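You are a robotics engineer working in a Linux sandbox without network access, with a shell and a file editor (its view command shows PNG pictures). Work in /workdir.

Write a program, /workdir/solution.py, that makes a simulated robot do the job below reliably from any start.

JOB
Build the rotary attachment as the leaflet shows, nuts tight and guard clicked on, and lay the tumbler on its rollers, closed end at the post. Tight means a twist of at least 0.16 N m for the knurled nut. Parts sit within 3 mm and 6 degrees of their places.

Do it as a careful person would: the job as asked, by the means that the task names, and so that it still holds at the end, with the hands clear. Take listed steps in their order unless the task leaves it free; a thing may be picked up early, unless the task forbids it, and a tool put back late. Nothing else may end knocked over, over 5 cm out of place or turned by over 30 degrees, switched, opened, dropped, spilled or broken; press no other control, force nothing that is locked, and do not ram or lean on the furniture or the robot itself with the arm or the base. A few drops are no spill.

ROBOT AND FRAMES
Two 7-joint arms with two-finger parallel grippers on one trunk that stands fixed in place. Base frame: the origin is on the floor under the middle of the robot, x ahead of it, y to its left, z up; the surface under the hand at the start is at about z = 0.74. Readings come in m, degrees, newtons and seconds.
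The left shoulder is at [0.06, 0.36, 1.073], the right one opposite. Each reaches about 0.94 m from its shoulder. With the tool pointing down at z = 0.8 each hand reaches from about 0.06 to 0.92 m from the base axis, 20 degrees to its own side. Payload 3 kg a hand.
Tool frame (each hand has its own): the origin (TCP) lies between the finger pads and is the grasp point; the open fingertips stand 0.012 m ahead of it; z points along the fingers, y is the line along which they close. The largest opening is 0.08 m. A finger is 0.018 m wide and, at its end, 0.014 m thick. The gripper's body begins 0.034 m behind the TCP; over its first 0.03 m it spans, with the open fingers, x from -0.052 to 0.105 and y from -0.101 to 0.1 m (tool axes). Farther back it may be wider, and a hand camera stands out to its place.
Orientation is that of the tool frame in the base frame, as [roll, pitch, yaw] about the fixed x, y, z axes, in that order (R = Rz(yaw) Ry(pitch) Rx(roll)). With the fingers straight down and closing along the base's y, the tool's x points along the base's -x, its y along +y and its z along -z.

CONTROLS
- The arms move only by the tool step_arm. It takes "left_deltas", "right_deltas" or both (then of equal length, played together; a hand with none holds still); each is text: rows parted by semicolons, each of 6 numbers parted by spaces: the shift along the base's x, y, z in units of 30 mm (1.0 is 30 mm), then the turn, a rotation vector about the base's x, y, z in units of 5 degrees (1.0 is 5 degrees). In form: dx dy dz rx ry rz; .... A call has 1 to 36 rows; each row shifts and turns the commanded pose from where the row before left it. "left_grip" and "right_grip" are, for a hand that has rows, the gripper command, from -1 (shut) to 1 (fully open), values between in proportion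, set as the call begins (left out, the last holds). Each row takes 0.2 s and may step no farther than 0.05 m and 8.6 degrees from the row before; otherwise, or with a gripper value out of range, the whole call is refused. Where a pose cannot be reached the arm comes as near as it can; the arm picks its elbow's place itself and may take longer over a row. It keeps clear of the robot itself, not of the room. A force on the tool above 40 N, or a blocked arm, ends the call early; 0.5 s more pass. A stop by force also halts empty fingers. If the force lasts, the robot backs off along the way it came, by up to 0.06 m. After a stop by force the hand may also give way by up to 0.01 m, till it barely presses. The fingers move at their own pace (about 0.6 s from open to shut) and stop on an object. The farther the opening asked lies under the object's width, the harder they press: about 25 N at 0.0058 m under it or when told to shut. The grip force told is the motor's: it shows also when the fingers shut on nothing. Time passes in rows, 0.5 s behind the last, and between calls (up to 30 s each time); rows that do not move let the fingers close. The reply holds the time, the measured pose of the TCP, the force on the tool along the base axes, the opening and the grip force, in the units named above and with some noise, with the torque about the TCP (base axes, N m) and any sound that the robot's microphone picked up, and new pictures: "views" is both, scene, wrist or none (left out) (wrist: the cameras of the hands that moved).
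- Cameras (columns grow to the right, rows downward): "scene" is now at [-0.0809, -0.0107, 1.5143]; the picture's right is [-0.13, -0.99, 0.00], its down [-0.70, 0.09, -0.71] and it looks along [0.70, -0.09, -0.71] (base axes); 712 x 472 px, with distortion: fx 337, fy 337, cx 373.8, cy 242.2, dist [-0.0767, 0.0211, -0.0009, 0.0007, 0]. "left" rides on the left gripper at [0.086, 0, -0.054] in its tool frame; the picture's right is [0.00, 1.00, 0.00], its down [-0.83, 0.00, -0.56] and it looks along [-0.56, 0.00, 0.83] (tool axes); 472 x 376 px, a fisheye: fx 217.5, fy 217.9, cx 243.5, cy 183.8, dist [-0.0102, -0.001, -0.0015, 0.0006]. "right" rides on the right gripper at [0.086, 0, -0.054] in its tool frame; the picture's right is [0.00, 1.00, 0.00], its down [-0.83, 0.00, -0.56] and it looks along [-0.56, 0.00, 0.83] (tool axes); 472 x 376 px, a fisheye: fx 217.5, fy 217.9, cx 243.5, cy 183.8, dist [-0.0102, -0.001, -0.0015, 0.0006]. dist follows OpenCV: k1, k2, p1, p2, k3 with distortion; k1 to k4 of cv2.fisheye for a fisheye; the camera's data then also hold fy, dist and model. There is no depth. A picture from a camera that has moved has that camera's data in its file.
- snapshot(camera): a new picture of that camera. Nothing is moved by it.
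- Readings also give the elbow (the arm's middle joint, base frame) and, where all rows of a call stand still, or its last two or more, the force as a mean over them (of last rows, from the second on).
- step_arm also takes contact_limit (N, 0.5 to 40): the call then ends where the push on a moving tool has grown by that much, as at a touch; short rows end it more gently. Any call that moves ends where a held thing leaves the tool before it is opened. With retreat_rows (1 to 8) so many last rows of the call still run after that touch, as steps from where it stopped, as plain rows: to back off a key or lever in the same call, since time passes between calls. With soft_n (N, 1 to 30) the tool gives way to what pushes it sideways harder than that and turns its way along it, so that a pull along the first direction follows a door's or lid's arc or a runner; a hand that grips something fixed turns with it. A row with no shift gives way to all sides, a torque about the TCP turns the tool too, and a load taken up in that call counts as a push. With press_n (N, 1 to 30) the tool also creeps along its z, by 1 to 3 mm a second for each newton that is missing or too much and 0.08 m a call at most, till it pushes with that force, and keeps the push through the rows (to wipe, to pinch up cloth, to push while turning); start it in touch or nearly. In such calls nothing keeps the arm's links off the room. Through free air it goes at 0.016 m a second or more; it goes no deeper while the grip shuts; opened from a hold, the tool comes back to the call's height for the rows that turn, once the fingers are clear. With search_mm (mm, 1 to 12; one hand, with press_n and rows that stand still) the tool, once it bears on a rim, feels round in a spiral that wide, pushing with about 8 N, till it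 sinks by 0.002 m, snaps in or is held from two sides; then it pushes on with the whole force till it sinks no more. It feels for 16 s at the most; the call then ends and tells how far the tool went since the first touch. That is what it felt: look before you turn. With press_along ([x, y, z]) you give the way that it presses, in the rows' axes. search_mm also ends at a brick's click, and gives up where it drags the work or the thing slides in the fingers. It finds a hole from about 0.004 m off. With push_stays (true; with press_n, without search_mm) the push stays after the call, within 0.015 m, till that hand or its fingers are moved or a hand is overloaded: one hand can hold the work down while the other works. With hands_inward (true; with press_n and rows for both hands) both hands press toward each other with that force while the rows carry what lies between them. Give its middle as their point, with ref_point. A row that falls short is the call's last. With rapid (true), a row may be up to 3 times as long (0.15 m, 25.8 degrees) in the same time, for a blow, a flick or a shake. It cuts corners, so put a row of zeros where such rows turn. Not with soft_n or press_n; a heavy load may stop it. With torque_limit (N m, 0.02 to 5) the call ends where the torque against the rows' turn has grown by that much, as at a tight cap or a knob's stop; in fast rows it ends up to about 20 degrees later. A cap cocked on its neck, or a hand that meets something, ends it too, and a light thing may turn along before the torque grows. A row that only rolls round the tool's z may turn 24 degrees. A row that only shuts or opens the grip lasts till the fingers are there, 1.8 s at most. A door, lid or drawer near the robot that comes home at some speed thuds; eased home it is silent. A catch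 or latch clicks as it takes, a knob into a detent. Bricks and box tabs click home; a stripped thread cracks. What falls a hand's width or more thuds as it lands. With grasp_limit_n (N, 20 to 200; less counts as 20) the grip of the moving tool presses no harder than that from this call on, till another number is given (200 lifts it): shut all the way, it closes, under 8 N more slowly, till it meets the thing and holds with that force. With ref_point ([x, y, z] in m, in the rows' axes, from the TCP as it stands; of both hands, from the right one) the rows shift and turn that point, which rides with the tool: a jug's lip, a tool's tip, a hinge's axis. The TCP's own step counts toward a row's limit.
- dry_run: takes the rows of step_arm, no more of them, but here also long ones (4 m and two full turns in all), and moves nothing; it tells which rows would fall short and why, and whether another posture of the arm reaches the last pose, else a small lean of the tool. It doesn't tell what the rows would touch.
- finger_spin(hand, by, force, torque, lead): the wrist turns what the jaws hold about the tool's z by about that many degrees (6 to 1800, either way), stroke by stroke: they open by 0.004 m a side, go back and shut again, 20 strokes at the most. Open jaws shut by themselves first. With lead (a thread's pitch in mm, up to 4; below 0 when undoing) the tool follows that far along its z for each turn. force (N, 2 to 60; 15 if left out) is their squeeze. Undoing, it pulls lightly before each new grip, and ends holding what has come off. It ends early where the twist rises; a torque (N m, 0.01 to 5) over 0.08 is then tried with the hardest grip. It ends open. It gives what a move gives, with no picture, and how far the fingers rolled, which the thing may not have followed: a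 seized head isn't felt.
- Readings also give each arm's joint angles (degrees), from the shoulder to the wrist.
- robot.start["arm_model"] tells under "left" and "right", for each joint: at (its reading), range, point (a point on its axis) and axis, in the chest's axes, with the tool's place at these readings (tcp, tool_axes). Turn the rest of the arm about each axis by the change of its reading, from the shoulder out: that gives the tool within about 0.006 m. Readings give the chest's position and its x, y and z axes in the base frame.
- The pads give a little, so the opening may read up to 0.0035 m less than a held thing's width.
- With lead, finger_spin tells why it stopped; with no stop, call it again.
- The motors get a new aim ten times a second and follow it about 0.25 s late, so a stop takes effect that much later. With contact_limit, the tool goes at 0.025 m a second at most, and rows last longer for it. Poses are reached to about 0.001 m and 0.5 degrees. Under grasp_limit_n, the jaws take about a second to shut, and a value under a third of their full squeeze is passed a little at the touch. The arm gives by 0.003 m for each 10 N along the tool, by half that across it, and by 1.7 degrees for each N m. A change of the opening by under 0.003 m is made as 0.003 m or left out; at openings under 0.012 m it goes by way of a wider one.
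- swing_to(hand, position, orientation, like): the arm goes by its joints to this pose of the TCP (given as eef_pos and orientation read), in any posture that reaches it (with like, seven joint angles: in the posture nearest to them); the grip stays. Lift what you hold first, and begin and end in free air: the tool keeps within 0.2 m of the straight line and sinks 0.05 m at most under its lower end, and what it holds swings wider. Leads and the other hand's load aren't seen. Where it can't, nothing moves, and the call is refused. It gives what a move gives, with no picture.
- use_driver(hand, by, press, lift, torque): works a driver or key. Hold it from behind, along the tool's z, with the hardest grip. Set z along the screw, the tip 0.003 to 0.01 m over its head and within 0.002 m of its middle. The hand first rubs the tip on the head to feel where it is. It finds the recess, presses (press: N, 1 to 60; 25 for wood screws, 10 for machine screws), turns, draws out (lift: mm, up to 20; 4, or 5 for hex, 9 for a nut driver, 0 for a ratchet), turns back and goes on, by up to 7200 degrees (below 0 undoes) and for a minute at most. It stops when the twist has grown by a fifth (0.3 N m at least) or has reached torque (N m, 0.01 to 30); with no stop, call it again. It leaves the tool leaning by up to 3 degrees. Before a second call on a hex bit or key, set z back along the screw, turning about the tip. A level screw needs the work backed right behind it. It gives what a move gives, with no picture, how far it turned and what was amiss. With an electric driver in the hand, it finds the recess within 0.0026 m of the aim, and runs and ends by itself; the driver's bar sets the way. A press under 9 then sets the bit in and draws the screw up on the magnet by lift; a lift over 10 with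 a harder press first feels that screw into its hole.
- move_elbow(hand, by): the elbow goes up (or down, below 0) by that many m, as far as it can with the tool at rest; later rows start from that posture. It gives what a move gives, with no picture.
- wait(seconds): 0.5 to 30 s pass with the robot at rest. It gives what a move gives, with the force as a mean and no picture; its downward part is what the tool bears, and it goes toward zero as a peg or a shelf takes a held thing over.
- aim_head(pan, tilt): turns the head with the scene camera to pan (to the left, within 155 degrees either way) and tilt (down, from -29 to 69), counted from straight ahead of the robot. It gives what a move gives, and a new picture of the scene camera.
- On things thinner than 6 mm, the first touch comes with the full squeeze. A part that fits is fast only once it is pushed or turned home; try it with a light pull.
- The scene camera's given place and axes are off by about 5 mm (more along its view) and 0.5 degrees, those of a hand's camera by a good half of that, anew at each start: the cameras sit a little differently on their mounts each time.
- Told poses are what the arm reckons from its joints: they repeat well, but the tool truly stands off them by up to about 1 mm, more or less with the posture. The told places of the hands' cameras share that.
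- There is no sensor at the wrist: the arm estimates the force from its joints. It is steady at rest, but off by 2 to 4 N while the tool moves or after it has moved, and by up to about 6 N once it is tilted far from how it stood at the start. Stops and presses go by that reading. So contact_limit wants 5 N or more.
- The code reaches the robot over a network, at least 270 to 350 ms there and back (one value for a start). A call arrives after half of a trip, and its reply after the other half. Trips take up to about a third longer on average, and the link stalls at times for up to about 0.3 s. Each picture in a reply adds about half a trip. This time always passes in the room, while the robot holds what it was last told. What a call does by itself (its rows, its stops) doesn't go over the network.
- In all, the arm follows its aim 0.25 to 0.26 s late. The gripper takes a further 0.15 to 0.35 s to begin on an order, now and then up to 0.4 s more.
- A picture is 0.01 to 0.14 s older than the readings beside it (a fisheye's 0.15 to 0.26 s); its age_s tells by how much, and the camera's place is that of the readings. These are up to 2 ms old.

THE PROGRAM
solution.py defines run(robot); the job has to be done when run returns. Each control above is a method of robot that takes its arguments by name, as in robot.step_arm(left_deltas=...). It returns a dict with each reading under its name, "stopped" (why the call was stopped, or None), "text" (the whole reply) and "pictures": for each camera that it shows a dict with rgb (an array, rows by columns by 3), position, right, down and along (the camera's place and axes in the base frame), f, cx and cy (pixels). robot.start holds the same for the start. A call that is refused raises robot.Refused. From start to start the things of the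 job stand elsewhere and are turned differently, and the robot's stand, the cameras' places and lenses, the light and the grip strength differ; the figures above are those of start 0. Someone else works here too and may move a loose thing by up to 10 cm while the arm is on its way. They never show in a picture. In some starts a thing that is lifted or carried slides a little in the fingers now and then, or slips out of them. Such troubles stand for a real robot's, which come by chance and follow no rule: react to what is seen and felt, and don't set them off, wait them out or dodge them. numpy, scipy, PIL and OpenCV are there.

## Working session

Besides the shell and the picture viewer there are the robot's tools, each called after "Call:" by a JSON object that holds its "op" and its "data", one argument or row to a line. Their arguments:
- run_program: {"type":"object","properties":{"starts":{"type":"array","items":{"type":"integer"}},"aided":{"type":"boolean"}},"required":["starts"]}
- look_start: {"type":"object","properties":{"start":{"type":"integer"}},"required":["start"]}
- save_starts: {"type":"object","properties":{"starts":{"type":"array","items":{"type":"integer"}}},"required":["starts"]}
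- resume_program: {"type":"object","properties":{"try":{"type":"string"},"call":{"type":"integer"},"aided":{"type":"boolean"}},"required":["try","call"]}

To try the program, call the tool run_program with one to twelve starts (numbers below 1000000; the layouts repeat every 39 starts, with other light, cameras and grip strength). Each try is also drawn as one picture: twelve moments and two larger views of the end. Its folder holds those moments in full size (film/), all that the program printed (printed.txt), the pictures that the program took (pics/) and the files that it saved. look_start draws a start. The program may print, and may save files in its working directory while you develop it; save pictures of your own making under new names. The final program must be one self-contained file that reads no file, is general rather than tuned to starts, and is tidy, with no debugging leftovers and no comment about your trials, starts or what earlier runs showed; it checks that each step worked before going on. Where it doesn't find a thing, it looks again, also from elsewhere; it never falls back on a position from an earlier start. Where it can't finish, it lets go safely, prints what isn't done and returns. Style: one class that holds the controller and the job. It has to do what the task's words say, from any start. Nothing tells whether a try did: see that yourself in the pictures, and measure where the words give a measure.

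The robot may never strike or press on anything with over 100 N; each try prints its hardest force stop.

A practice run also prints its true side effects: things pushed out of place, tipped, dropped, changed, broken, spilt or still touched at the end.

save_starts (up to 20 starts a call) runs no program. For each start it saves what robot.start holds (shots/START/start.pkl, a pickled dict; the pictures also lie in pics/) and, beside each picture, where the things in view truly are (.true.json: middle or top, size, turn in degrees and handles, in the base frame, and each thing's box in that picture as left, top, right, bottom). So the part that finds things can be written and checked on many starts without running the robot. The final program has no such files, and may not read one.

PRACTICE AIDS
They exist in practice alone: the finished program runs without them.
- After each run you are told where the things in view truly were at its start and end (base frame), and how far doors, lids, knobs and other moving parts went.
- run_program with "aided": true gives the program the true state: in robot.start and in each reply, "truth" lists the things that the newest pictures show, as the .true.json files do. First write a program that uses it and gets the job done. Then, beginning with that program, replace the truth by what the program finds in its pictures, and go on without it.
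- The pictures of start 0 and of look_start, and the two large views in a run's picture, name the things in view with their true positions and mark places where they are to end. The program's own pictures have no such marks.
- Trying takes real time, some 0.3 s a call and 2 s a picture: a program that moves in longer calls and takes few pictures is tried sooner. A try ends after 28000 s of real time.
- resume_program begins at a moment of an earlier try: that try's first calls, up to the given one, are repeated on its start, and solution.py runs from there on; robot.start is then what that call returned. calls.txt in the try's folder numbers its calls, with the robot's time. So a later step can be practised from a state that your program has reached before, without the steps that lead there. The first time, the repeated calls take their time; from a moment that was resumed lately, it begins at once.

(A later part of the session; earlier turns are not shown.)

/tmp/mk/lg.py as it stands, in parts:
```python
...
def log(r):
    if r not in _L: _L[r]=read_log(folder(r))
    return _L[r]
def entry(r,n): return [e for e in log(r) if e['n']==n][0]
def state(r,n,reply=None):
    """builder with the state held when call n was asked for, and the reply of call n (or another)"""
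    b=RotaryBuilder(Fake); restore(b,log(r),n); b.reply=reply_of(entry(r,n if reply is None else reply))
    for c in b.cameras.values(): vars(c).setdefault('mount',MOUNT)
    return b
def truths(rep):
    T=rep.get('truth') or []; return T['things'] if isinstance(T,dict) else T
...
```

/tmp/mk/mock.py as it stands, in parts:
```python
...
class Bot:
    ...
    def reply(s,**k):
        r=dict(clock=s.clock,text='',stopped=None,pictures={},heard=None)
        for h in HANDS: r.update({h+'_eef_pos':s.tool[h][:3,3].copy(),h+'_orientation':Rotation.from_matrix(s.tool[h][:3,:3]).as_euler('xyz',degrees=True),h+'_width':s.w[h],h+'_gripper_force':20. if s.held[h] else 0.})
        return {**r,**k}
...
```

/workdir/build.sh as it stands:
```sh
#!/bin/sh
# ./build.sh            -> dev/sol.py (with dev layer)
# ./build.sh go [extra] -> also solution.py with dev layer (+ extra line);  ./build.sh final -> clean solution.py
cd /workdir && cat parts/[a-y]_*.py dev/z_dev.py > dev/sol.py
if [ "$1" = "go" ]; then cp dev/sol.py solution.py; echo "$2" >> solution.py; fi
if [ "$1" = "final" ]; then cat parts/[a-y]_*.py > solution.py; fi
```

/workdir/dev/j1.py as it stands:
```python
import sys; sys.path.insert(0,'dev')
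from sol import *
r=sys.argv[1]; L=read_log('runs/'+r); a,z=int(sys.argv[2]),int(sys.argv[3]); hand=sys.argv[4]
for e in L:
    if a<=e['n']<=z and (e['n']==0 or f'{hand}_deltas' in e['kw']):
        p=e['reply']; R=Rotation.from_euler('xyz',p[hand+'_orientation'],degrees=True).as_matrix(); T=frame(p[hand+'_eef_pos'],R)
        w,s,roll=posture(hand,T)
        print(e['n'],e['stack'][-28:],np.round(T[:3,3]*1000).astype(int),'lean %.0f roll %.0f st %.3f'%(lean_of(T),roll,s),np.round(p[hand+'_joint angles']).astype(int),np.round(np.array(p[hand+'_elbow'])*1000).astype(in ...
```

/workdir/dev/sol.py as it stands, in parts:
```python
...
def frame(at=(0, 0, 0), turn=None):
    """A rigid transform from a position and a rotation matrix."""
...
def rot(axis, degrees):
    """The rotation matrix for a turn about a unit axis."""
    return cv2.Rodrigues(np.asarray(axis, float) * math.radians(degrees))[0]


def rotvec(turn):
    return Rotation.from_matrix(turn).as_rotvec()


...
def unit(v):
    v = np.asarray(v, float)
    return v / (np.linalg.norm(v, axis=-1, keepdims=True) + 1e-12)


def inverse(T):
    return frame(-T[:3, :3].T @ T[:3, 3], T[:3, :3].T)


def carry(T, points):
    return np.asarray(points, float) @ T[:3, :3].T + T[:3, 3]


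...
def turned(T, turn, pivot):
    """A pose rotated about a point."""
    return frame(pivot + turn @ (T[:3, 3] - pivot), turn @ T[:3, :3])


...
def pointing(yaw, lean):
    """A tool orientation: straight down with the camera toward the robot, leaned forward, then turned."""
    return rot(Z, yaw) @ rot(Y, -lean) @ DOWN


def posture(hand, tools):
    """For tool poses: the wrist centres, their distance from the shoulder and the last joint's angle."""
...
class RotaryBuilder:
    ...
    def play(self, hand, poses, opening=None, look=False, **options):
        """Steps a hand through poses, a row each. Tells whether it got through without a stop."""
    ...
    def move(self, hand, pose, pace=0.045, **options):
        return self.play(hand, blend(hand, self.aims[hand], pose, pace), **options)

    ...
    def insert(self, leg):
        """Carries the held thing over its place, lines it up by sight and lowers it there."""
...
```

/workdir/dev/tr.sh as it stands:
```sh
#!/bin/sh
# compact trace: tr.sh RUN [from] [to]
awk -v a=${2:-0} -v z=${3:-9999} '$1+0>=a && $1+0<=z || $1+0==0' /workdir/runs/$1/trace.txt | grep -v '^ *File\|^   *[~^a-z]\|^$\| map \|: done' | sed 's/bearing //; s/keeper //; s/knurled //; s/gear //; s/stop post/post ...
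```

```bash
cd /workdir/dev; ./tr.sh 020_start84 | tail -42 | cut -c1-170; python3 j1.py 020_start84 0 300 left 2>/dev/null | tail -1; cd ..; python3 dev/j1.py 020_start84 40 300 left | grep -v -E "grip|home_in|lower" | tail -32
```

```text
 68 273.8 see2(True moved 4.6 0) block q0.67 [753 152 771] err [0.4 0.9 0.1] yaw -0.4/180.0 t 0.0/0
 68 273.8 take tumbler left hop cost 7.4 leans [15, 15] tight 0
 70 289.9 see1(True moved 1.5 0) tumbler q0.74 [762 -67 796] err [0.3 1.1 0.1] yaw 165.6/-36.0 t 0.0/0
 77 309.4 see1(True moved 0.6 0) tumbler q0.69 [698 417 796] err [-0.2 1.5 0.1] yaw 0.1/98.0 t 0.0/0
 77 309.4 take block left final cost 1.4 leans [15, 15] tight 0
 78 313.3 see1(True moved 0.3 0) block q0.68 [753 152 771] err [0.1 0.8 0.1] yaw -0.1/180.0 t 0.0/0
 82 324.4 held(slid [-0.8 -0. -0.3] 0.0) block q0.78 [786 33 839] err [-0.6 0.4 -0.5] yaw -85.3/95.0 t 0.4/0
 82 324.4 base(True moved [0.8 1.4] 0.23) base q0.78 [802 155 779] err [1. 1.1 3. ] yaw -85.0/-85.0 t 0.0/0
 84 329.6 * the block is held up 42 mm above its place
 89 342.3 base(True moved [0. -0.1] 0.06) base q0.75 [802 155 779] err [1. 1. 3.1] yaw -85.0/-85.0 t 0.1/0
 89 342.3 sits(True off 1.9) block q0.70 [788 35 771] err [0.8 1.4 -0.2] yaw -85.2/95.0 t 0.6/0
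 89 342.3 take motor left final cost 13.1 leans [52, 52] tight 0
 90 353.3 see1(True moved 1.9 0) motor q0.74 [946 366 763] err [0.1 1.2 0.1] yaw -71.6/-72.0 t 0.0/0
 91 353.3 STOP stopped in row 2 (left hand): the arm was blocked (forearm on something outside); the commanded pose is now the measured one
 91 354.9 * the left hand was stopped: stopped in row 2 (left hand): the arm was blocked (forearm on something outside); the commanded pose is now the
 93 358.0 take motor left final cost 13.3 leans [53, 52] tight 0
 94 362.2 see1(True moved 0.9 0) motor q0.74 [945 366 763] err [-0.8 1.1 0.1] yaw -71.9/-72.0 t 0.0/0
 95 362.2 STOP stopped in row 2 (left hand): the arm was blocked (forearm on something outside); the commanded pose is now the measured one
 95 363.9 * the left hand was stopped: stopped in row 2 (left hand): the arm was blocked (forearm on something outside); the commanded pose is now the
 99 376.7 see2(True moved 1.9 0) motor q0.76 [947 366 763] err [1.1 1.2 0. ] yaw -72.0/-72.0 t 0.0/0
 99 376.7 take motor left final cost 13.4 leans [52, 52] tight 0
 100 376.7 STOP stopped in row 36 (left hand): the arm was blocked (forearm on something outside); the commanded pose is now the measured one
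 100 387.5 * the left hand was stopped on its way: stopped in row 36 (left hand): the arm was blocked (forearm on something outside); the commanded po
 102 390.8 take motor left final cost 15.6 leans [52, 52] tight 0
 103 396.1 see1(True moved 1.1 0) motor q0.73 [946 366 763] err [0. 1. 0.1] yaw -71.9/-72.0 t 0.0/0
 104 396.1 STOP stopped in row 2 (left hand): the arm was blocked (forearm on something outside); the commanded pose is now the measured one
 104 397.7 * the left hand was stopped: stopped in row 2 (left hand): the arm was blocked (forearm on something outside); the commanded pose is now th
 106 401.1 take motor left final cost 15.9 leans [53, 52] tight 0
 107 406.3 see1(True moved 1.6 0) motor q0.73 [945 367 763] err [-0.7 2.4 0.1] yaw -72.0/-72.0 t 0.0/0
 108 406.3 STOP stopped in row 2 (left hand): the arm was blocked (forearm on something outside); the commanded pose is now the measured one
 108 408.1 * the left hand was stopped: stopped in row 2 (left hand): the arm was blocked (forearm on something outside); the commanded pose is now th
 112 420.9 see2(True moved 1.9 0) motor q0.77 [947 366 763] err [0.9 1.4 0. ] yaw -71.7/-72.0 t 0.0/0
 112 420.9 take motor left final cost 16.9 leans [60, 60] tight 0
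 113 432.4 see1(True moved 1.7 0) motor q0.75 [946 365 763] err [-0.2 0.1 0.1] yaw -71.9/-72.0 t 0.0/0
 115 435.7 * the fingers met something on the way down to the motor
 117 438.8 take motor left final cost 15.8 leans [60, 60] tight 0
 118 442.8 see1(True moved 0.3 0) motor q0.73 [946 365 763] err [-0.2 0.5 0.1] yaw -72.2/-72.0 t 0.0/0
 120 445.9 * the fingers met something on the way down to the motor
 122 449.1 take motor left final cost 15.2 leans [60, 60] tight 0
 123 452.4 see1(True moved 1.2 0) motor q0.71 [945 365 763] err [-1.4 0.4 0.1] yaw -72.1/-72.0 t 0.0/0
 125 455.6 * the fingers met something on the way down to the motor
 128 466.3 * Not done: motor not in place, roller not in place, roller not in place, bar not in place, keeper bar not in place, nut not in place, knur
72 mount>shift>take>take>move [762 -66 828] lean 15 roll -158 st 0.687 [  16   66   28   59  -39   48 -146] [ 356  236 1134]
74 mount>shift>put_away>travel [698 416 843] lean 15 roll -55 st 0.578 [ -4  36   2 100 -19  52 -50] [ 314  375 1278]
75 mount>shift>put_away>move [698 415 828] lean 15 roll -55 st 0.579 [ -4  38   2 100 -19  51 -49] [ 319  376 1271]
77 t>shift>put_away>let_go>move [698 416 882] lean 15 roll -56 st 0.579 [ -5  33   3 100 -18  56 -51] [ 299  375 1295]
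78 mount>take>take>travel [753 150 840] lean 15 roll -63 st 0.656 [ 13  51  10  75 -25  62 -58] [ 347  281 1208]
80 mount>take>take>move [753 150 785] lean 15 roll -62 st 0.660 [ 13  57   9  73 -26  58 -56] [ 358  276 1178]
82 mount>insert>travel [785  33 851] lean 15 roll -144 st 0.664 [   8   58   25   70  -38   47 -131] [ 358  281 1179]
89 mount>let_go>move [787  34 840] lean 15 roll -143 st 0.666 [   9   59   24   69  -38   46 -130] [ 360  278 1172]
90 mount>take>take>travel [922 366 847] lean 53 roll -96 st 0.679 [  5  66 -14  63 -67   5 -92] [ 381  354 1131]
93 recover>let_go>move [924 365 902] lean 54 roll -104 st 0.669 [  3  59 -10  67 -65   8 -98] [ 372  357 1168]
94 mount>take>take>travel [919 366 842] lean 53 roll -96 st 0.677 [  5  65 -14  64 -67   6 -92] [ 381  352 1133]
97 recover>let_go>move [923 365 898] lean 54 roll -104 st 0.668 [  4  59 -11  68 -65   7 -97] [ 373  356 1167]
98 m>look_around>look_at>travel [881 384 872] lean 15 roll -21 st 0.685 [ -7  58   7  62  -2  46 -18] [ 370  387 1171]
99 m>look_around>look_at>travel [882 350 873] lean 15 roll 20 st 0.684 [ 4 58 -4 63 -2 45 18] [ 371  346 1173]
100 mount>take>take>travel [920 367 841] lean 52 roll -99 st 0.678 [  4  66 -12  63 -66   6 -95] [ 381  356 1131]
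102 recover>let_go>move [920 367 895] lean 52 roll -109 st 0.665 [   2   58   -8   68  -64    9 -100] [ 372  361 1170]
103 mount>take>take>travel [920 367 842] lean 52 roll -98 st 0.678 [  4  65 -13  63 -67   6 -94] [ 381  355 1132]
106 recover>let_go>move [923 366 896] lean 53 roll -106 st 0.668 [  3  59 -10  67 -65   8 -99] [ 373  359 1167]
107 mount>take>take>travel [919 368 841] lean 52 roll -98 st 0.677 [  4  65 -13  64 -67   6 -94] [ 381  354 1132]
110 recover>let_go>move [922 366 893] lean 53 roll -105 st 0.668 [  3  59 -10  67 -65   8 -98] [ 373  357 1166]
111 m>look_around>look_at>travel [882 385 874] lean 15 roll -22 st 0.685 [ -7  58   8  62  -2  46 -18] [ 370  388 1171]
112 m>look_around>look_at>travel [882 350 874] lean 15 roll 20 st 0.685 [ 3 58 -4 62 -2 46 18] [ 371  346 1172]
113 mount>take>take>travel [918 367 841] lean 60 roll -71 st 0.682 [ 16  71 -36  60 -77  -2 -64] [ 381  318 1114]
115 mount>take>take>move [922 363 824] lean 61 roll -64 st 0.691 [ 17  75 -40  56 -78  -2 -58] [ 383  317 1093]
117 recover>let_go>move [921 364 878] lean 61 roll -74 st 0.676 [ 17  67 -36  62 -77  -2 -65] [ 377  314 1136]
118 mount>take>take>travel [917 366 840] lean 60 roll -70 st 0.682 [ 17  72 -38  60 -78  -2 -61] [ 381  314 1112]
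120 mount>take>take>move [921 367 823] lean 61 roll -65 st 0.690 [ 16  75 -39  56 -78  -2 -59] [ 383  319 1094]
122 recover>let_go>move [921 367 878] lean 61 roll -75 st 0.676 [ 16  67 -36  63 -77  -2 -67] [ 377  316 1137]
123 mount>take>take>travel [918 366 842] lean 60 roll -71 st 0.682 [ 17  71 -37  60 -77  -2 -63] [ 381  316 1114]
125 mount>take>take>move [920 365 821] lean 61 roll -65 st 0.690 [ 17  75 -40  56 -78  -2 -58] [ 383  317 1092]
127 recover>let_go>move [920 365 876] lean 61 roll -75 st 0.676 [ 17  67 -37  63 -77  -2 -65] [ 377  314 1135]
128 withdraw>park>travel [ 420  450 1000] lean 0 roll -14 st 0.314 [-17 -26   3 156   1  49 -15] [   1  338 1393]
```

```bash
cd /workdir; ls runs/020_start84 runs/020_start84/film; python3 - <<'E'
import sys; sys.path.insert(0,'dev')
from lg import *
import pprint
s=entry('020_start84',0)['reply']; print(s.keys()); 
m=s['arm_model']; 
for h in ('left','right'):
    print(h); 
    for k,v in m[h].items(): print(' ',k,v)
E
```

```text
runs/020_start84:
calls.txt
film
film.png
log.pkl
pics
printed.txt
solution.py
trace.txt

runs/020_start84/film:
00_0s.png
01_19s.png
02_73s.png
03_89s.png
04_107s.png
05_135s.png
06_173s.png
07_213s.png
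08_274s.png
09_324s.png
10_408s.png
11_467s.png
dict_keys(['stopped', 'text', 'clock', 'left_eef_pos', 'left_orientation', 'left_contact_force', 'left_wrist_torque', 'left_width', 'left_gripper_force', 'left_joint angles', 'left_elbow', 'right_eef_pos', 'right_orientation', 'right_contact_force', 'right_wrist_torque', 'right_width', 'right_gripper_force', 'right_joint angles', 'right_elbow', 'chest position', 'chest axes', 'head pan, tilt', 'truth', 'pictures', 'arm_model'])
left
  at [-1.48, -12.98, 1.98, 142.7, 0.6, 50.19, 0.18]
  range [[-164.0, 164.0], [-99.0, 99.0], [-164.0, 164.0], [6.0, 174.0], [-164.0, 164.0], [-33.0, 179.0], [-209.0, 119.0]]
  point [[0.06, 0.36, 0.0], [0.06, 0.36, 0.0], [-0.0109, 0.3582, 0.3079], [0.0695, 0.3574, 0.3264], [0.4175, 0.3561, 0.1444], [0.4175, 0.3561, 0.1444], [0.5056, 0.356, 0.0375]]
  axis [[0.0, 0.0, -1.0], [-0.0259, 0.9997, 0.0], [0.2245, 0.0058, -0.9745], [0.0077, 0.9999, 0.0077], [-0.769, 0.001, 0.6392], [0.001, 1.0, -0.0003], [-0.0013, 0.0003, 1.0]]
  slides [False, False, False, False, False, False, False]
  tcp [0.5058, 0.356, -0.0625]
  tool_axes [[-1.0, -0.0021, -0.0013], [-0.0021, 1.0, -0.0003], [0.0013, -0.0003, -1.0]]
right
  at [18.06, 12.81, 5.36, 106.95, -1.33, 60.31, 23.99]
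  range [[-164.0, 164.0], [-99.0, 99.0], [-164.0, 164.0], [6.0, 174.0], [-164.0, 164.0], [-33.0, 179.0], [-209.0, 119.0]]
  point [[0.06, -0.36, 0.0], [0.06, -0.36, 0.0], [0.1266, -0.3383, 0.3081], [0.2004, -0.3061, 0.2899], [0.5433, -0.1559, 0.1713], [0.5433, -0.1559, 0.1713], [0.6237, -0.1201, 0.0643]]
  axis [[0.0, 0.0, 1.0], [-0.31, 0.9507, 0.0], [0.2109, 0.0688, 0.9751], [-0.3952, 0.9184, 0.0207], [0.7938, 0.3528, -0.4955], [-0.4059, 0.9139, 0.0005], [-0.0003, 0.0004, -1.0]]
  slides [False, False, False, False, False, False, False]
  tcp [0.6237, -0.1201, -0.0357]
  tool_axes [[-1.0, 0.0008, 0.0003], [0.0008, 1.0, 0.0004], [-0.0003, 0.0004, -1.0]]
```

View /workdir/runs/020_start84/film/10_408s.png

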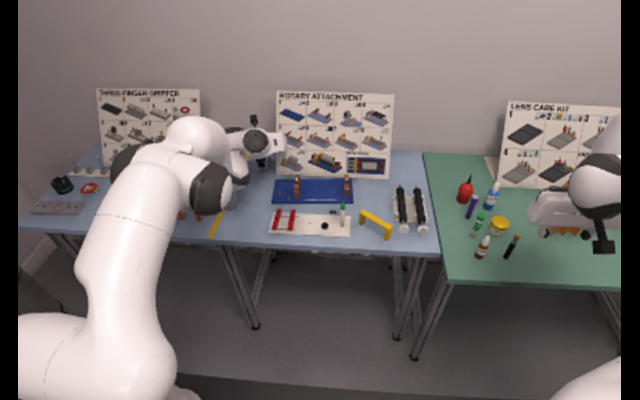

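View /workdir/runs/020_start84/film/09_324s.png

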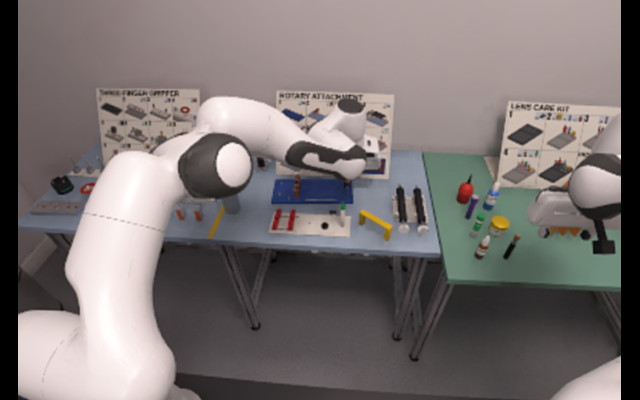

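```bash
cd /workdir/dev; cat > fk.py <<'E'
from lg import *
def fk(model,q):
    T=np.eye(4); out=[]
    for at,p,a,v in zip(model['at'],model['point'],model['axis'],q):
        p=np.array(p)+[0,0,1.073]; a=unit(a); out.append((carry(T,p),T[:3,:3]@a))
        T=T@turned(np.eye(4),rot(a,v-at),p)
    return out,T@frame(np.array(model['tcp'])+[0,0,1.073],np.array(model['tool_axes']).T)
if __name__=='__main__':
    r='020_start84'; m=entry(r,0)['reply']['arm_model']['left']
    for n in (90,91,94,95,100,103,104,107,108,113,114,115,120,125):
        p=entry(r,n)['reply']; J,T=fk(m,p['left_joint angles']); W,a6=J[5]; a5=J[4][1]
        tool=frame(p['left_eef_pos'],Rotation.from_euler('xyz',p['left_orientation'],degrees=True).as_matrix())
        tb=[t for t in truths(p) if 'tumbler' in t['name']]
        print(n,(p['stopped'] or '')[30:60],'tcp',np.round(T[:3,3]*1e3),'W',np.round(W*1e3),'model',np.round(posture('left',tool)[0]*1e3),'a5',a5,'a6',a6,p['left_contact_force'],tb and tb[0]['centre'])
E
python3 fk.py
```

```text
90  tcp [922. 366. 847.] W [735. 400. 967.] model [730. 397. 964.] a5 [-0.79 -0.15  0.59] a6 [0.56 0.23 0.8 ] [-1.9, 0.2, 1.8] [0.699, 0.417, 0.796]
91 the arm was blocked (forearm o tcp [925. 363. 848.] W [737. 397. 968.] model [733. 396. 967.] a5 [-0.8  -0.16  0.58] a6 [0.55 0.2  0.81] [-1.6, 0.7, -0.2] [0.702, 0.419, 0.796]
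94  tcp [919. 367. 841.] W [733. 397. 964.] model [727. 394. 961.] a5 [-0.78 -0.15  0.6 ] a6 [0.56 0.23 0.79] [-0.5, 0.2, 0.7] [0.701, 0.419, 0.796]
95 the arm was blocked (forearm o tcp [924. 364. 846.] W [736. 397. 966.] model [731. 395. 964.] a5 [-0.79 -0.15  0.59] a6 [0.55 0.22 0.8 ] [-0.4, 2.8, 0.2] [0.705, 0.42, 0.796]
100  the arm was blocked (forearm  tcp [920. 367. 840.] W [734. 398. 962.] model [728. 395. 959.] a5 [-0.78 -0.14  0.61] a6 [0.56 0.27 0.79] [0.5, 0.6, -0.3] [0.705, 0.423, 0.796]
103  tcp [920. 368. 842.] W [733. 399. 964.] model [728. 396. 961.] a5 [-0.78 -0.15  0.6 ] a6 [0.56 0.25 0.79] [0.1, -0.2, -0.4] [0.705, 0.423, 0.796]
104 the arm was blocked (forearm o tcp [923. 364. 842.] W [736. 398. 963.] model [732. 396. 962.] a5 [-0.79 -0.16  0.59] a6 [0.56 0.21 0.8 ] [0.3, 0.6, -0.2] [0.709, 0.427, 0.796]
107  tcp [919. 368. 840.] W [733. 398. 963.] model [727. 395. 960.] a5 [-0.78 -0.15  0.6 ] a6 [0.56 0.25 0.79] [0.4, 0.9, -0.7] [0.709, 0.427, 0.796]
108 the arm was blocked (forearm o tcp [923. 366. 839.] W [736. 398. 961.] model [732. 395. 960.] a5 [-0.79 -0.16  0.59] a6 [0.56 0.21 0.8 ] [-1.5, 1.5, -0.3] [0.714, 0.43, 0.796]
113  tcp [918. 368. 841.] W [742. 393. 979.] model [734. 394. 972.] a5 [-0.82 -0.3   0.49] a6 [ 0.57 -0.28  0.77] [0.4, 1.4, 0.1] [0.714, 0.43, 0.796]
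114  tcp [918. 365. 822.] W [745. 389. 965.] model [736. 392. 958.] a5 [-0.82 -0.3   0.48] a6 [ 0.57 -0.35  0.75] [1.0, 1.5, -0.3] [0.715, 0.431, 0.796]
115 the arm was blocked (forearm o tcp [922. 363. 824.] W [748. 386. 965.] model [741. 389. 960.] a5 [-0.83 -0.3   0.47] a6 [ 0.55 -0.37  0.75] [-0.3, 0.4, -0.5] [0.72, 0.432, 0.796]
120 the arm was blocked (forearm o tcp [921. 367. 823.] W [747. 390. 964.] model [740. 392. 959.] a5 [-0.83 -0.3   0.47] a6 [ 0.56 -0.36  0.75] [-2.9, 2.1, -2.3] [0.724, 0.432, 0.796]
125 the arm was blocked (forearm o tcp [920. 366. 821.] W [747. 389. 963.] model [739. 390. 957.] a5 [-0.83 -0.3   0.47] a6 [ 0.56 -0.38  0.74] [-1.8, 1.2, 2.5] [0.729, 0.435, 0.796]
```

```bash
cd /workdir; python3 - <<'E'
import cv2,glob,numpy as np
fs=sorted(glob.glob('runs/020_start112/film/*.png'))+sorted(glob.glob('runs/020_start81/film/*.png'))
ims=[cv2.resize(cv2.imread(f)[40:300,100:600],None,fx=0.8,fy=0.8) for f in fs[:24]]
cv2.imwrite('dev/m.png',np.vstack([np.hstack(ims[i:i+4]) for i in range(0,24,4)]))
E
```

```text
(no output)
```

View /workdir/dev/m.png

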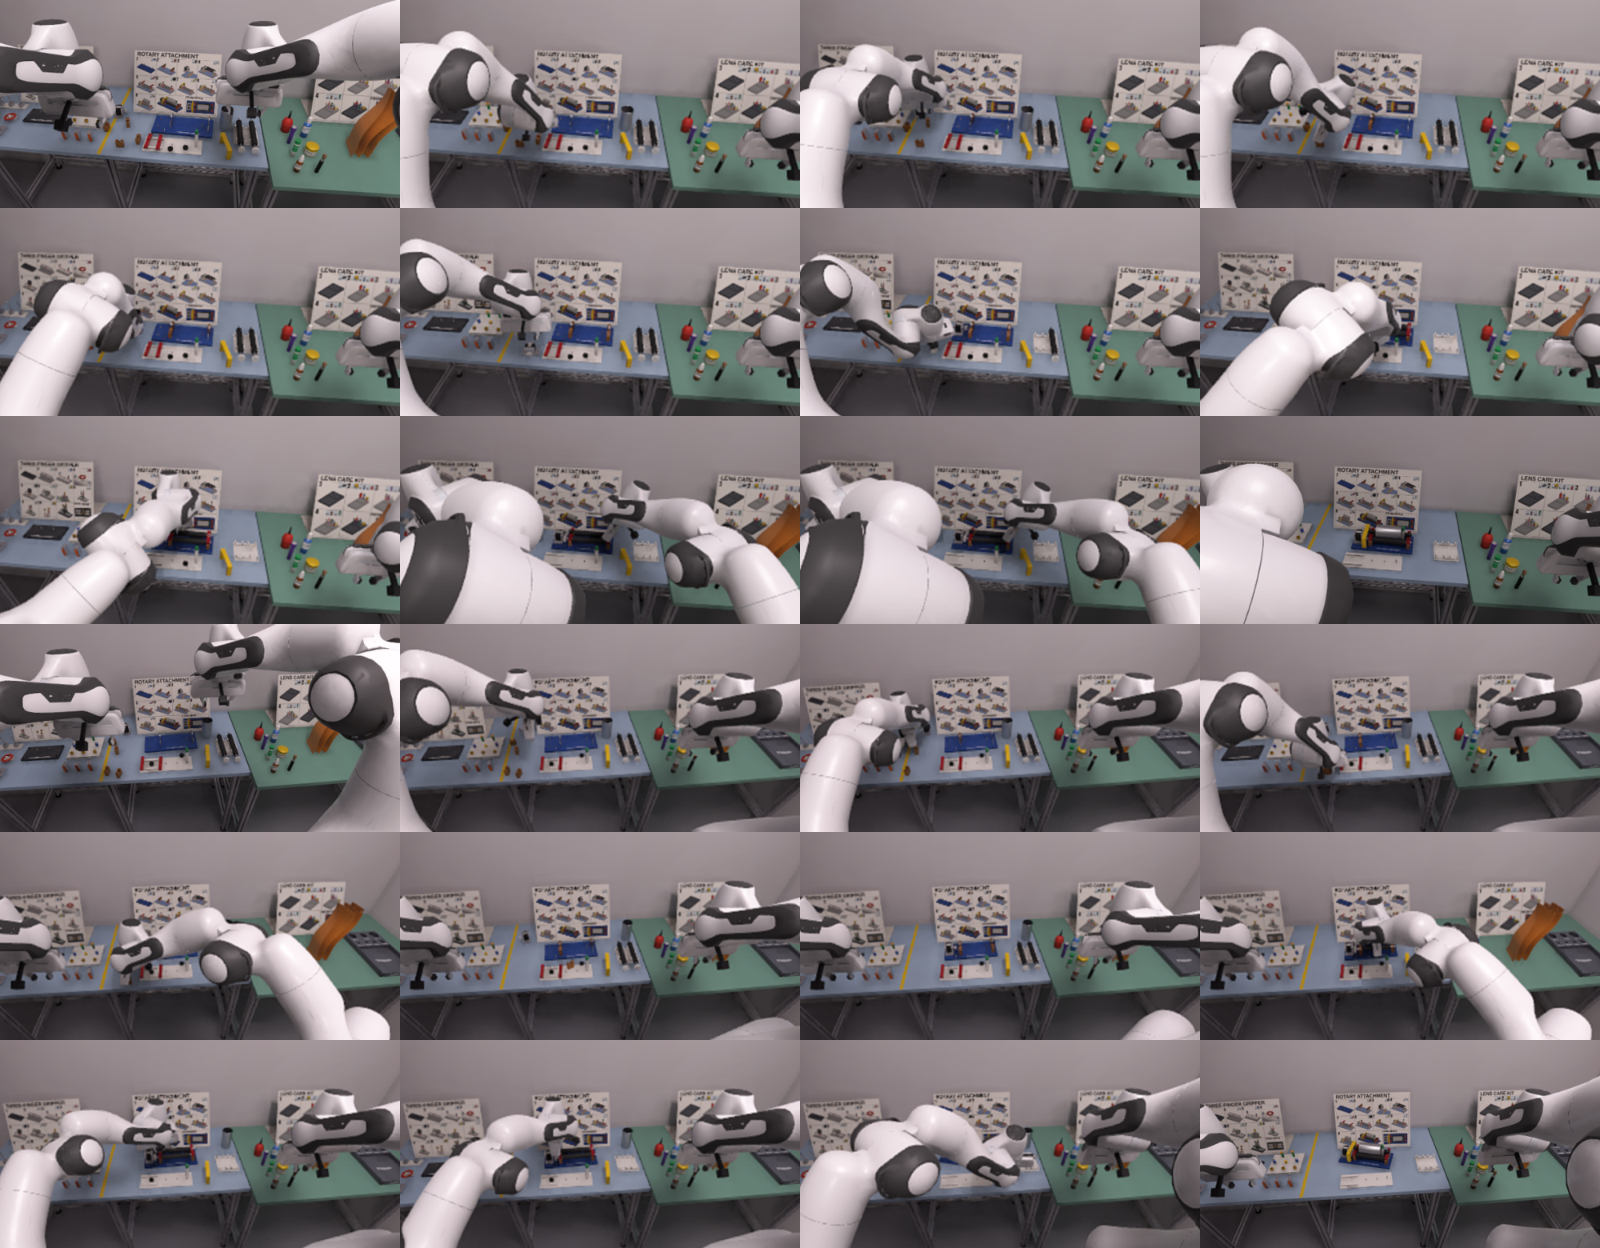

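```bash
cd /workdir/dev; ./tr.sh 020_start115 | grep -n -i "guard" | cut -c1-170; python3 - <<'E'
from lg import *
for r in ('020_start115','020_start105','020_start112','020_start85'):
    print(r)
    for e in log(r):
        if 'click' in e['stack'] and 'contact_limit' in e['kw']:
            p=e['reply']; h='left' if 'left_deltas' in e['kw'] else 'right'
            R=Rotation.from_euler('xyz',p[h+'_orientation'],degrees=True).as_matrix(); b=state(r,e['n'])
            T=inverse(b.base.pose)@frame(p[h+'_eef_pos'],R)
            print(e['n'],h,e['kw']['contact_limit'],np.round(T[:3,3]*1e3,1),'along',T[:3,2],'y',T[:3,1],p[h+'_contact_force'],p.get('heard'),(p['stopped'] or '')[:90])
E
```

```text
157: 393 1173.8 take guard left final cost 4.0 leans [0, 0] tight 0
158: 395 1184.4 see1(True moved 1.0 0) guard q0.91 [713 -92 767] err [0.2 -0.2 -0. ] yaw -17.3/163.0 t 0.0/0
159: 399 1195.3 held(slid [0.9 -0.1 -0. ] 0.0) guard q0.83 [849 142 849] err [0. 0.3 0.5] yaw 86.3/-94.0 t 0.1/0
161: 400 1196.9 held(slid [0. -0. -0.] 0.0) guard q0.83 [850 141 828] err [-0.3 0.2 0.7] yaw 86.8/-93.0 t 0.3/0
164: 404 1204.0 sits(True off 1.8) guard q0.90 [849 141 784] err [-0.9 0.1 2.2] yaw 86.7/-93.0 t 0.6/0
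166: 410 1216.0 sits(True off 0.5) guard q0.83 [849 143 783] err [-0.6 1.7 0.8] yaw 86.6/-93.0 t 0.4/0
167: 410 1216.0 * the guard did not click
169: 418 1230.8 sits(True off 0.6) guard q0.83 [849 143 783] err [-0.6 1.9 1. ] yaw 86.5/-93.0 t 0.3/0
170: 418 1230.8 * the guard did not click
172: 426 1246.3 sits(True off 0.5) guard q0.83 [849 143 783] err [-0.7 1.6 0.9] yaw 86.6/-93.0 t 0.3/0
173: 426 1246.3 * the guard did not click
175: 434 1261.7 sits(True off 0.9) guard q0.83 [849 143 783] err [-0.6 1.7 1.2] yaw 86.5/-93.0 t 0.4/0
176: 434 1261.7 * the guard did not click
177: 434 1261.7 * guard: in place, but not fast
194: 460 1335.7 * Not done: guard not fast
020_start115
408 left 23 [-77.4   3.2  84.8] along [ 0.23  0.26 -0.94] y [-0.75  0.66 -0.  ] [0.0, 1.7, 4.7] None stopped in row 12 (left hand): the force on the tool changed by as much as was asked; the 
416 left 26 [-78.3   4.2  84. ] along [ 0.23  0.26 -0.94] y [-0.75  0.67 -0.  ] [-1.1, 4.3, 4.6] None stopped in row 14 (left hand): the force on the tool changed by as much as was asked; the 
424 left 29 [-77.9   3.6  83.8] along [ 0.23  0.25 -0.94] y [-0.75  0.66 -0.01] [0.2, 2.3, 4.6] None stopped in row 16 (left hand): the force on the tool changed by as much as was asked; the 
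432 left 32 [-79.1   3.4  83.6] along [ 0.23  0.26 -0.94] y [-0.75  0.67 -0.  ] [-1.7, 3.7, 4.3] None stopped in row 17 (left hand): the force on the tool changed by as much as was asked; the 
020_start105
319 left 23 [-75.7   0.9  82.8] along [ 0.35  0.01 -0.94] y [-0.04  1.   -0.  ] [1.5, -0.9, 3.0] None stopped in row 14 (left hand): the force on the tool changed by as much as was asked; the 
327 left 26 [-75.8   0.6  82.1] along [ 0.34  0.01 -0.94] y [-0.04  1.    0.  ] [1.0, 2.2, 3.8] snap stopped in row 14 (left hand): the force on the tool changed by as much as was asked; the 
020_start112
394 left 23 [-85.    5.   82.3] along [-0.13  0.11 -0.99] y [-0.67 -0.74  0.  ] [0.4, 0.9, 3.6] snap stopped in row 13 (left hand): the force on the tool changed by as much as was asked; the 
020_start85
334 left 23 [-79.4   0.4  80.4] along [ 0. -0. -1.] y [ 0.06  1.   -0.  ] [2.0, -2.3, 3.8] snap stopped in row 13 (left hand): the force on the tool changed by as much as was asked; the 
```

```bash
cd /workdir/dev; for r in 112 93 115; do echo == $r; ./tr.sh 020_start$r | grep -B4 -A3 -E "no room|not where" | cut -c1-150; done
```

```text
== 112
 83 303.8 take roller left final cost 17.2 leans [22, 25] tight 1
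 85 332.5 see1(True moved 2.2 1) roller q0.81 [781 -151 763] err [-0.6 0.2 -0.1] yaw -89.7/-90.0 t 90.0/90
 90 352.3 held(slid [-4.8 0.1 6.8] 8.3) roller q0.86 [845 85 829] err [-0.5 1.3 -0.4] yaw -142.4/177.0 t 98.3/98
 90 352.3 base(True moved [-0. 0.5] 0.18) base q0.64 [820 109 779] err [-0.8 -0.9 2.5] yaw -92.0/-92.0 t 0.0/0
 90 352.3 * the hand has no room to bring the roller home as it is held
 95 370.9 see1(True moved 4.0 0) roller q0.78 [757 360 755] err [-0.2 -0.2 1.2] yaw -56.5/-60.0 t 90.0/91
 95 370.9 take roller left final cost 5.9 leans [15, 16] tight 0
 96 382.3 see1(True moved 0.3 0) roller q0.78 [756 360 755] err [-0.5 -0.3 1.2] yaw 127.9/-60.0 t 90.0/91
--
 406 1123.0 take tumbler left final cost 6.4 leans [60, 30] tight 0
 407 1128.7 see1(True moved 1.8 0) tumbler q0.63 [830 333 796] err [-2.2 0.9 0. ] yaw -30.0/22.0 t 0.0/0
 411 1143.5 held(slid [-0.7 0.1 1.1] 0.0) tumbler q0.53 [818 90 884] err [-0.9 -1.3 2.2] yaw -1.5/178.0 t 89.9/90
 411 1143.5 base(False moved [0. 0.] 0.00) base q0.59 [819 110 778] err [-0.2 -0.1 1.7] yaw -92.2/-92.0 t 0.0/0
 411 1143.5 * the base is not where it was; looking for it
 413 1160.0 base(True moved [0.9 -0.9] 0.25) base q0.46 [820 109 778] err [0.7 -1. 1.8] yaw -92.4/-92.0 t 0.0/0
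 414 1174.4 held(slid [-1.4 -0. -0. ] 1.4) tumbler q0.83 [819 91 828] err [-0.1 0.1 0.8] yaw 11.7/178.0 t 88.7/90
 414 1174.4 base(True moved [-1.3 1.3] 0.22) base q0.73 [818 110 778] err [-0.6 0.2 1.7] yaw -92.2/-92.0 t 0.0/0
== 93
 54 223.1 sits(True off 0.9) block q0.68 [801 -106 770] err [-0.8 0.1 -0.7] yaw 84.5/85.0 t 0.3/0
 54 223.1 take block left rough cost 28.1 leans [30, 30] tight 1
 56 235.6 see1(True moved 5.4 5) block q0.74 [933 298 758] err [-2.9 -0.1 0.6] yaw -42.6/138.0 t 0.0/0
 65 260.7 see2(False moved 0.0 0) block q0.28 [746 -16 771] err [-22. -1. -0.4] yaw 90.0/92.0 t 0.0/0
 65 260.7 * the block is not where it was; looking for it
 70 282.6 see2(True moved 0.4 3) block q0.55 [769 -15 771] err [0.6 -0.3 -0.4] yaw -88.6/92.0 t 0.0/0
 70 282.6 take block right final cost 2.0 leans [8, 7] tight 0
 72 296.4 see1(True moved 0.4 1) block q0.64 [768 -15 771] err [0.3 0. -0.4] yaw -88.0/92.0 t 0.0/0
--
 117 433.3 take bar left final cost 4.9 leans [2, 0] tight 0
 119 443.3 see1(True moved 2.8 4) bar q0.87 [648 76 746] err [1.4 -0.1 -3.7] yaw 91.5/-89.0 t 2.4/0
 123 451.8 held(slid [3.4 0.1 -5.4] 1.9) bar q0.81 [792 67 833] err [-2. -0.1 1.7] yaw 84.7/-95.0 t 1.9/2
 123 451.8 base(True moved [-0.8 0.6] 0.06) base q0.60 [789 13 778] err [-0.8 -0.5 1.8] yaw -95.6/-95.0 t 0.0/0
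 123 451.8 * the hand has no room to bring the bar home as it is held
 127 461.3 see1(True moved 1.3 0) bar q0.88 [687 199 745] err [-1. 0.1 0.2] yaw 89.8/-90.0 t 0.0/0
 127 461.3 take bar left final cost 4.8 leans [23, 23] tight 0
 128 464.2 see1(True moved 0.3 0) bar q0.86 [644 150 758] err [-0.6 0.4 0.2] yaw 89.9/-90.0 t 0.0/0
== 115
 106 439.0 held(slid [0.4 -0.1 0.2] 0.0) roller q0.83 [869 37 836] err [-0.1 2.4 0.6] yaw -3.3/177.0 t 89.9/91
 106 439.0 base(True moved [-1.3 0.4] 0.04) base q0.65 [845 64 778] err [-1.8 -0.2 1.9] yaw -93.3/-93.0 t 0.0/0
 107 440.9 held(slid [0.1 -0. -0. ] 0.1) roller q0.81 [868 38 798] err [-0.3 2.4 1.6] yaw -2.8/177.0 t 90.3/91
 107 440.9 base(True moved [0.3 0.7] 0.21) base q0.67 [845 64 778] err [-1.5 0.5 2.3] yaw -93.5/-93.0 t 0.0/0
 107 440.9 * the hand has no room to bring the roller home as it is held
 112 459.4 see1(True moved 0.5 0) roller q0.76 [878 -148 755] err [2.2 -0.6 1.2] yaw 57.5/60.0 t 90.0/91
 114 470.6 see2(True moved 2.2 0) roller q0.76 [876 -148 755] err [0.1 -1.3 1.2] yaw 63.5/60.0 t 90.0/91
 116 480.1 see2(True moved 1.5 0) roller q0.82 [781 -201 763] err [-1.5 0.3 -0.1] yaw 86.7/-90.0 t 90.0/90
```

```bash
cd /workdir; cat > dev/x20.py <<'E'
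def ENTRY(b):
    b.strangers=None; h='left'
    def say(tag): 
        T=b.tool(h); print(tag,'%.1f'%b.reply['clock'],np.round(b.reply[h+'_joint angles']).astype(int),'miss',np.round((T[:3,3]-b.aims[h][:3,3])*1e3,1),np.round(np.degrees(rotvec(T[:3,:3]@b.aims[h][:3,:3].T)),1))
    def elbow(by):
        try:
            b.reply=b.robot.move_elbow(hand=h,by=by); say('elbow'); b.log(b.reply['text'])
        except Exception as e: print('refused',e)
        b.play(h,[b.aims[h]]); say('still')
    for at,yaw,lean in (((.55,.39,.95),100,15),((.7,.29,.95),-60,30),((.69,.04,.95),40,30)):
        b.move(h,frame(at,pointing(yaw,lean))); say('move')
    elbow(0.3)
    b.move(h,frame((.42,.45,1.),pointing(0,0))); say('park'); elbow(0.3)
    b.move(h,frame((.84,.1,.93),pointing(-30,25)@rot(Z,120))); say('far'); elbow(0.3); elbow(0.3)
    b.move(h,frame((.9,.37,.93),pointing(20,55)@rot(Z,-60))); say('far'); elbow(0.3)
E
./build.sh go "$(cat dev/x20.py)"
```

```text
(no output)
```

Call:
{"op": "run_program", "data": {
  "starts": [116]
}}

```text
start 116: the program ran to its end; ended at 45 s after 16 calls; force stops 0; side effects: none; picture: runs/021_start116/film.png
truly, at the start (base frame, m): rotary base middle [0.743, 0.07, 0.776], turned -88.0 degrees; bearing block middle [0.557, 0.297, 0.757], turned 38.0 degrees; bearing block middle [0.555, 0.397, 0.757], turned 180.0 degrees; bearing block middle [0.754, 0.329, 0.757], turned -32.0 degrees; bearing block middle [0.686, 0.257, 0.757], turned -6.0 degrees; stepper motor middle [0.911, 0.353, 0.763], turned 137.0 degrees; drive roller middle [0.682, -0.201, 0.763], turned -90.0 degrees; drive roller middle [0.682, -0.259, 0.763], turned -90.0 degrees; keeper bar middle [0.595, 0.2, 0.758], turned -90.0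 degrees; keeper bar middle [0.597, 0.153, 0.758], turned -89.0 degrees; stop post middle [0.595, -0.01, 0.793], turned 0.0 degrees; steel tumbler middle [0.632, -0.132, 0.796], turned 27.0 degrees; knurled nut middle [0.598, 0.113, 0.752], turned -149.0 degrees; knurled nut middle [0.649, 0.071, 0.748], turned 88.0 degrees; gear guard middle [0.527, -0.037, 0.767], turned -176.0 degrees; gripper finger middle [0.595, 0.46, 0.764], turned 8.0 degrees
truly, at the end (base frame, m): rotary base middle [0.743, 0.07, 0.776], turned -88.0 degrees; bearing block middle [0.557, 0.297, 0.757], turned 38.0 degrees; bearing block middle [0.555, 0.397, 0.757], turned 180.0 degrees; bearing block middle [0.754, 0.329, 0.757], turned -32.0 degrees; bearing block middle [0.686, 0.257, 0.757], turned -6.0 degrees; stepper motor middle [0.911, 0.353, 0.763], turned 137.0 degrees; drive roller middle [0.682, -0.201, 0.763], turned -90.0 degrees; drive roller middle [0.682, -0.259, 0.763], turned -90.0 degrees; keeper bar middle [0.595, 0.2, 0.758], turned -90.0 degrees; keeper bar middle [0.597, 0.153, 0.758], turned -89.0 degrees; stop post middle [0.595, -0.01, 0.793], turned 0.0 degrees; steel tumbler middle [0.632, -0.132, 0.796], turned 27.0 degrees; knurled nut middle [0.598, 0.113, 0.752], turned -149.0 degrees; knurled nut middle [0.649, 0.071, 0.748], turned 88.0 degrees; gear guard middle [0.527, -0.037, 0.767], turned -176.0 degrees; jaw sensor middle [0.797, 0.49, 0.769], turned 0.0 degrees
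move 4.5 [ -8   2   8 135 -20  48 115] miss [-0.3  0.5 -0.1] [-0.   0.1  0. ]
move 11.6 [-33  24  38 117  23  30 -78] miss [-0.1 -0.1  0.2] [ 0.2  0.1 -0.1]
move 16.3 [ 46  32 -17  97 -28  46  92] miss [ 0.   0.2 -0.2] [ 0.1 -0.2  0.3]
elbow 17.4 [ 46  32 -17  97 -28  46  92] miss [ 0.   0.2 -0.1] [ 0.  -0.3  0.1]
still 18.5 [ 46  32 -17  97 -28  46  92] miss [ 0.   0.2 -0.1] [ 0.  -0.3  0.1]
park 22.7 [ 22 -31 -37 155 -23  53   3] miss [-0.2  0.1  0. ] [-0.1  0.2 -0.2]
elbow 24.3 [ -2 -26 -13 156  -7  50  -9] miss [-0.2 -0.1 -0.1] [-0.1  0.2 -0.1]
still 25.4 [ -1 -26 -13 156  -7  50  -8] miss [-0.2 -0.   0. ] [ 0.   0.  -0.1]
far 31.9 [  13   48    7   75    1   33 -134] miss [-0.2  0.3 -0.5] [-0.   0.2  0.1]
elbow 33.0 [  13   48    7   75    1   33 -134] miss [-0.1  0.4 -0.1] [-0.   0.2  0.1]
still 34.0 [  13   48    7   75    1   33 -134] miss [-0.1  0.4 -0.2] [-0.   0.2  0.1]
elbow 35.1 [  13   48    7   75    1   33 -134] miss [-0.1  0.4 -0.2] [-0.   0.2  0.1]
still 36.1 [  13   48    7   75    1   33 -134] miss [-0.1  0.4 -0.2] [-0.   0.2  0.1]
far 42.4 [   8   51  -16   76  -72    7 -208] miss [0.  0.3 0.3] [0.1 0.2 0.1]
elbow 43.5 [   8   51  -16   76  -72    7 -208] miss [0.  0.4 0.1] [0.1 0.2 0.1]
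still 44.5 [   8   51  -16   76  -72    7 -208] miss [0.  0.3 0.1] [0.1 0.2 0.1]
end 16 calls 44.5 s; cpu 0
```

```bash
cd /workdir; grep -v -E "^(left|right|chest|head)[_ ]" runs/021_start116/trace.txt | head; grep -n "elbow" runs/021_start116/trace.txt | head -20; cat dev/ed.py; grep -n "posture(\|press_n\|soft_n\|tight(" parts/*.py | cut -c1-140
```

```text
   4   17.4 clock: 17.4
   7   24.3 clock: 24.3
  10   33.0 clock: 33.0
  12   35.1 clock: 35.1
  15   43.5 clock: 43.5
9:left_elbow: [0.241, 0.2069, 1.2981]
18:right_elbow: [0.1428, -0.334, 1.3881]
30:left_elbow: [-0.008, 0.3771, 1.3921]
39:right_elbow: [0.1428, -0.334, 1.3881]
51:left_elbow: [0.3411, 0.2851, 1.223]
60:right_elbow: [0.1428, -0.334, 1.3881]
72:left_elbow: [0.3411, 0.2851, 1.223]
81:right_elbow: [0.1428, -0.334, 1.3881]
93:left_elbow: [0.356, 0.344, 1.2089]
102:right_elbow: [0.1428, -0.334, 1.3881]
# tiny edit helper:  with Ed('parts/x.py') as R: R(old,new)
class Ed:
    def __init__(s,p): s.p='/workdir/'+p; s.t=open(s.p).read()
    def __enter__(s): return s
    def __call__(s,a,b,n=1):
        assert s.t.count(a)==n,(s.t.count(a),a); s.t=s.t.replace(a,b)
    def between(s,a,z,b):
        i=s.t.index(a); j=s.t.index(z,i+1) if z else len(s.t); s.t=s.t[:i]+b+s.t[j:]
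    def __exit__(s,e,*_):
        if e is None: open(s.p,'w').write(s.t)
parts/d_plan.py:16:def posture(hand, tools):
parts/d_plan.py:37:        expected = heading + posture(hand, pose)[2] * HANDS[hand]
parts/d_plan.py:95:def tight(ground):
parts/d_plan.py:189:    (wrist, stretch, roll), lean = posture(hand, tools), lean_of(tools)
parts/d_plan.py:226:        tools = tools[posture(hand, tools)[1] < REACH + 8 * MM]
parts/d_plan.py:332:    for margins in (ground, tight(ground)):
parts/d_plan.py:412:    for places, room, radius in ((points, 0.015, 20), (posture(plan.hand, tools)[0], 0.065, 80)):
parts/e_job.py:66:            self.follow(hand, path, 'press_n' in options or 'soft_n' in options)
parts/e_job.py:121:                              headroom(ground.far, posture(hand, track)[0][:, None]) - 0.06)
parts/e_job.py:461:        return ((0, self.ground), (7, lambda *without: tight(self.ground(*without))),
parts/e_job.py:462:                (25, lambda *without: tight(terrain(self.others(*without), None))))
parts/f_job.py:14:        roomy = np.isfinite(rate(hand, tools, opening, tight(leg.ground)))
parts/f_job.py:50:        for (spots, rests), (risk, margins) in itertools.product(stops + anywhere, ((0, ground), (4, tight(ground)))):
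parts/f_job.py:84:            if np.isinf(rate(hand, aim(seat, MM)[None], opening, tight(terrain(self.others(thing), None)))[0]):
```

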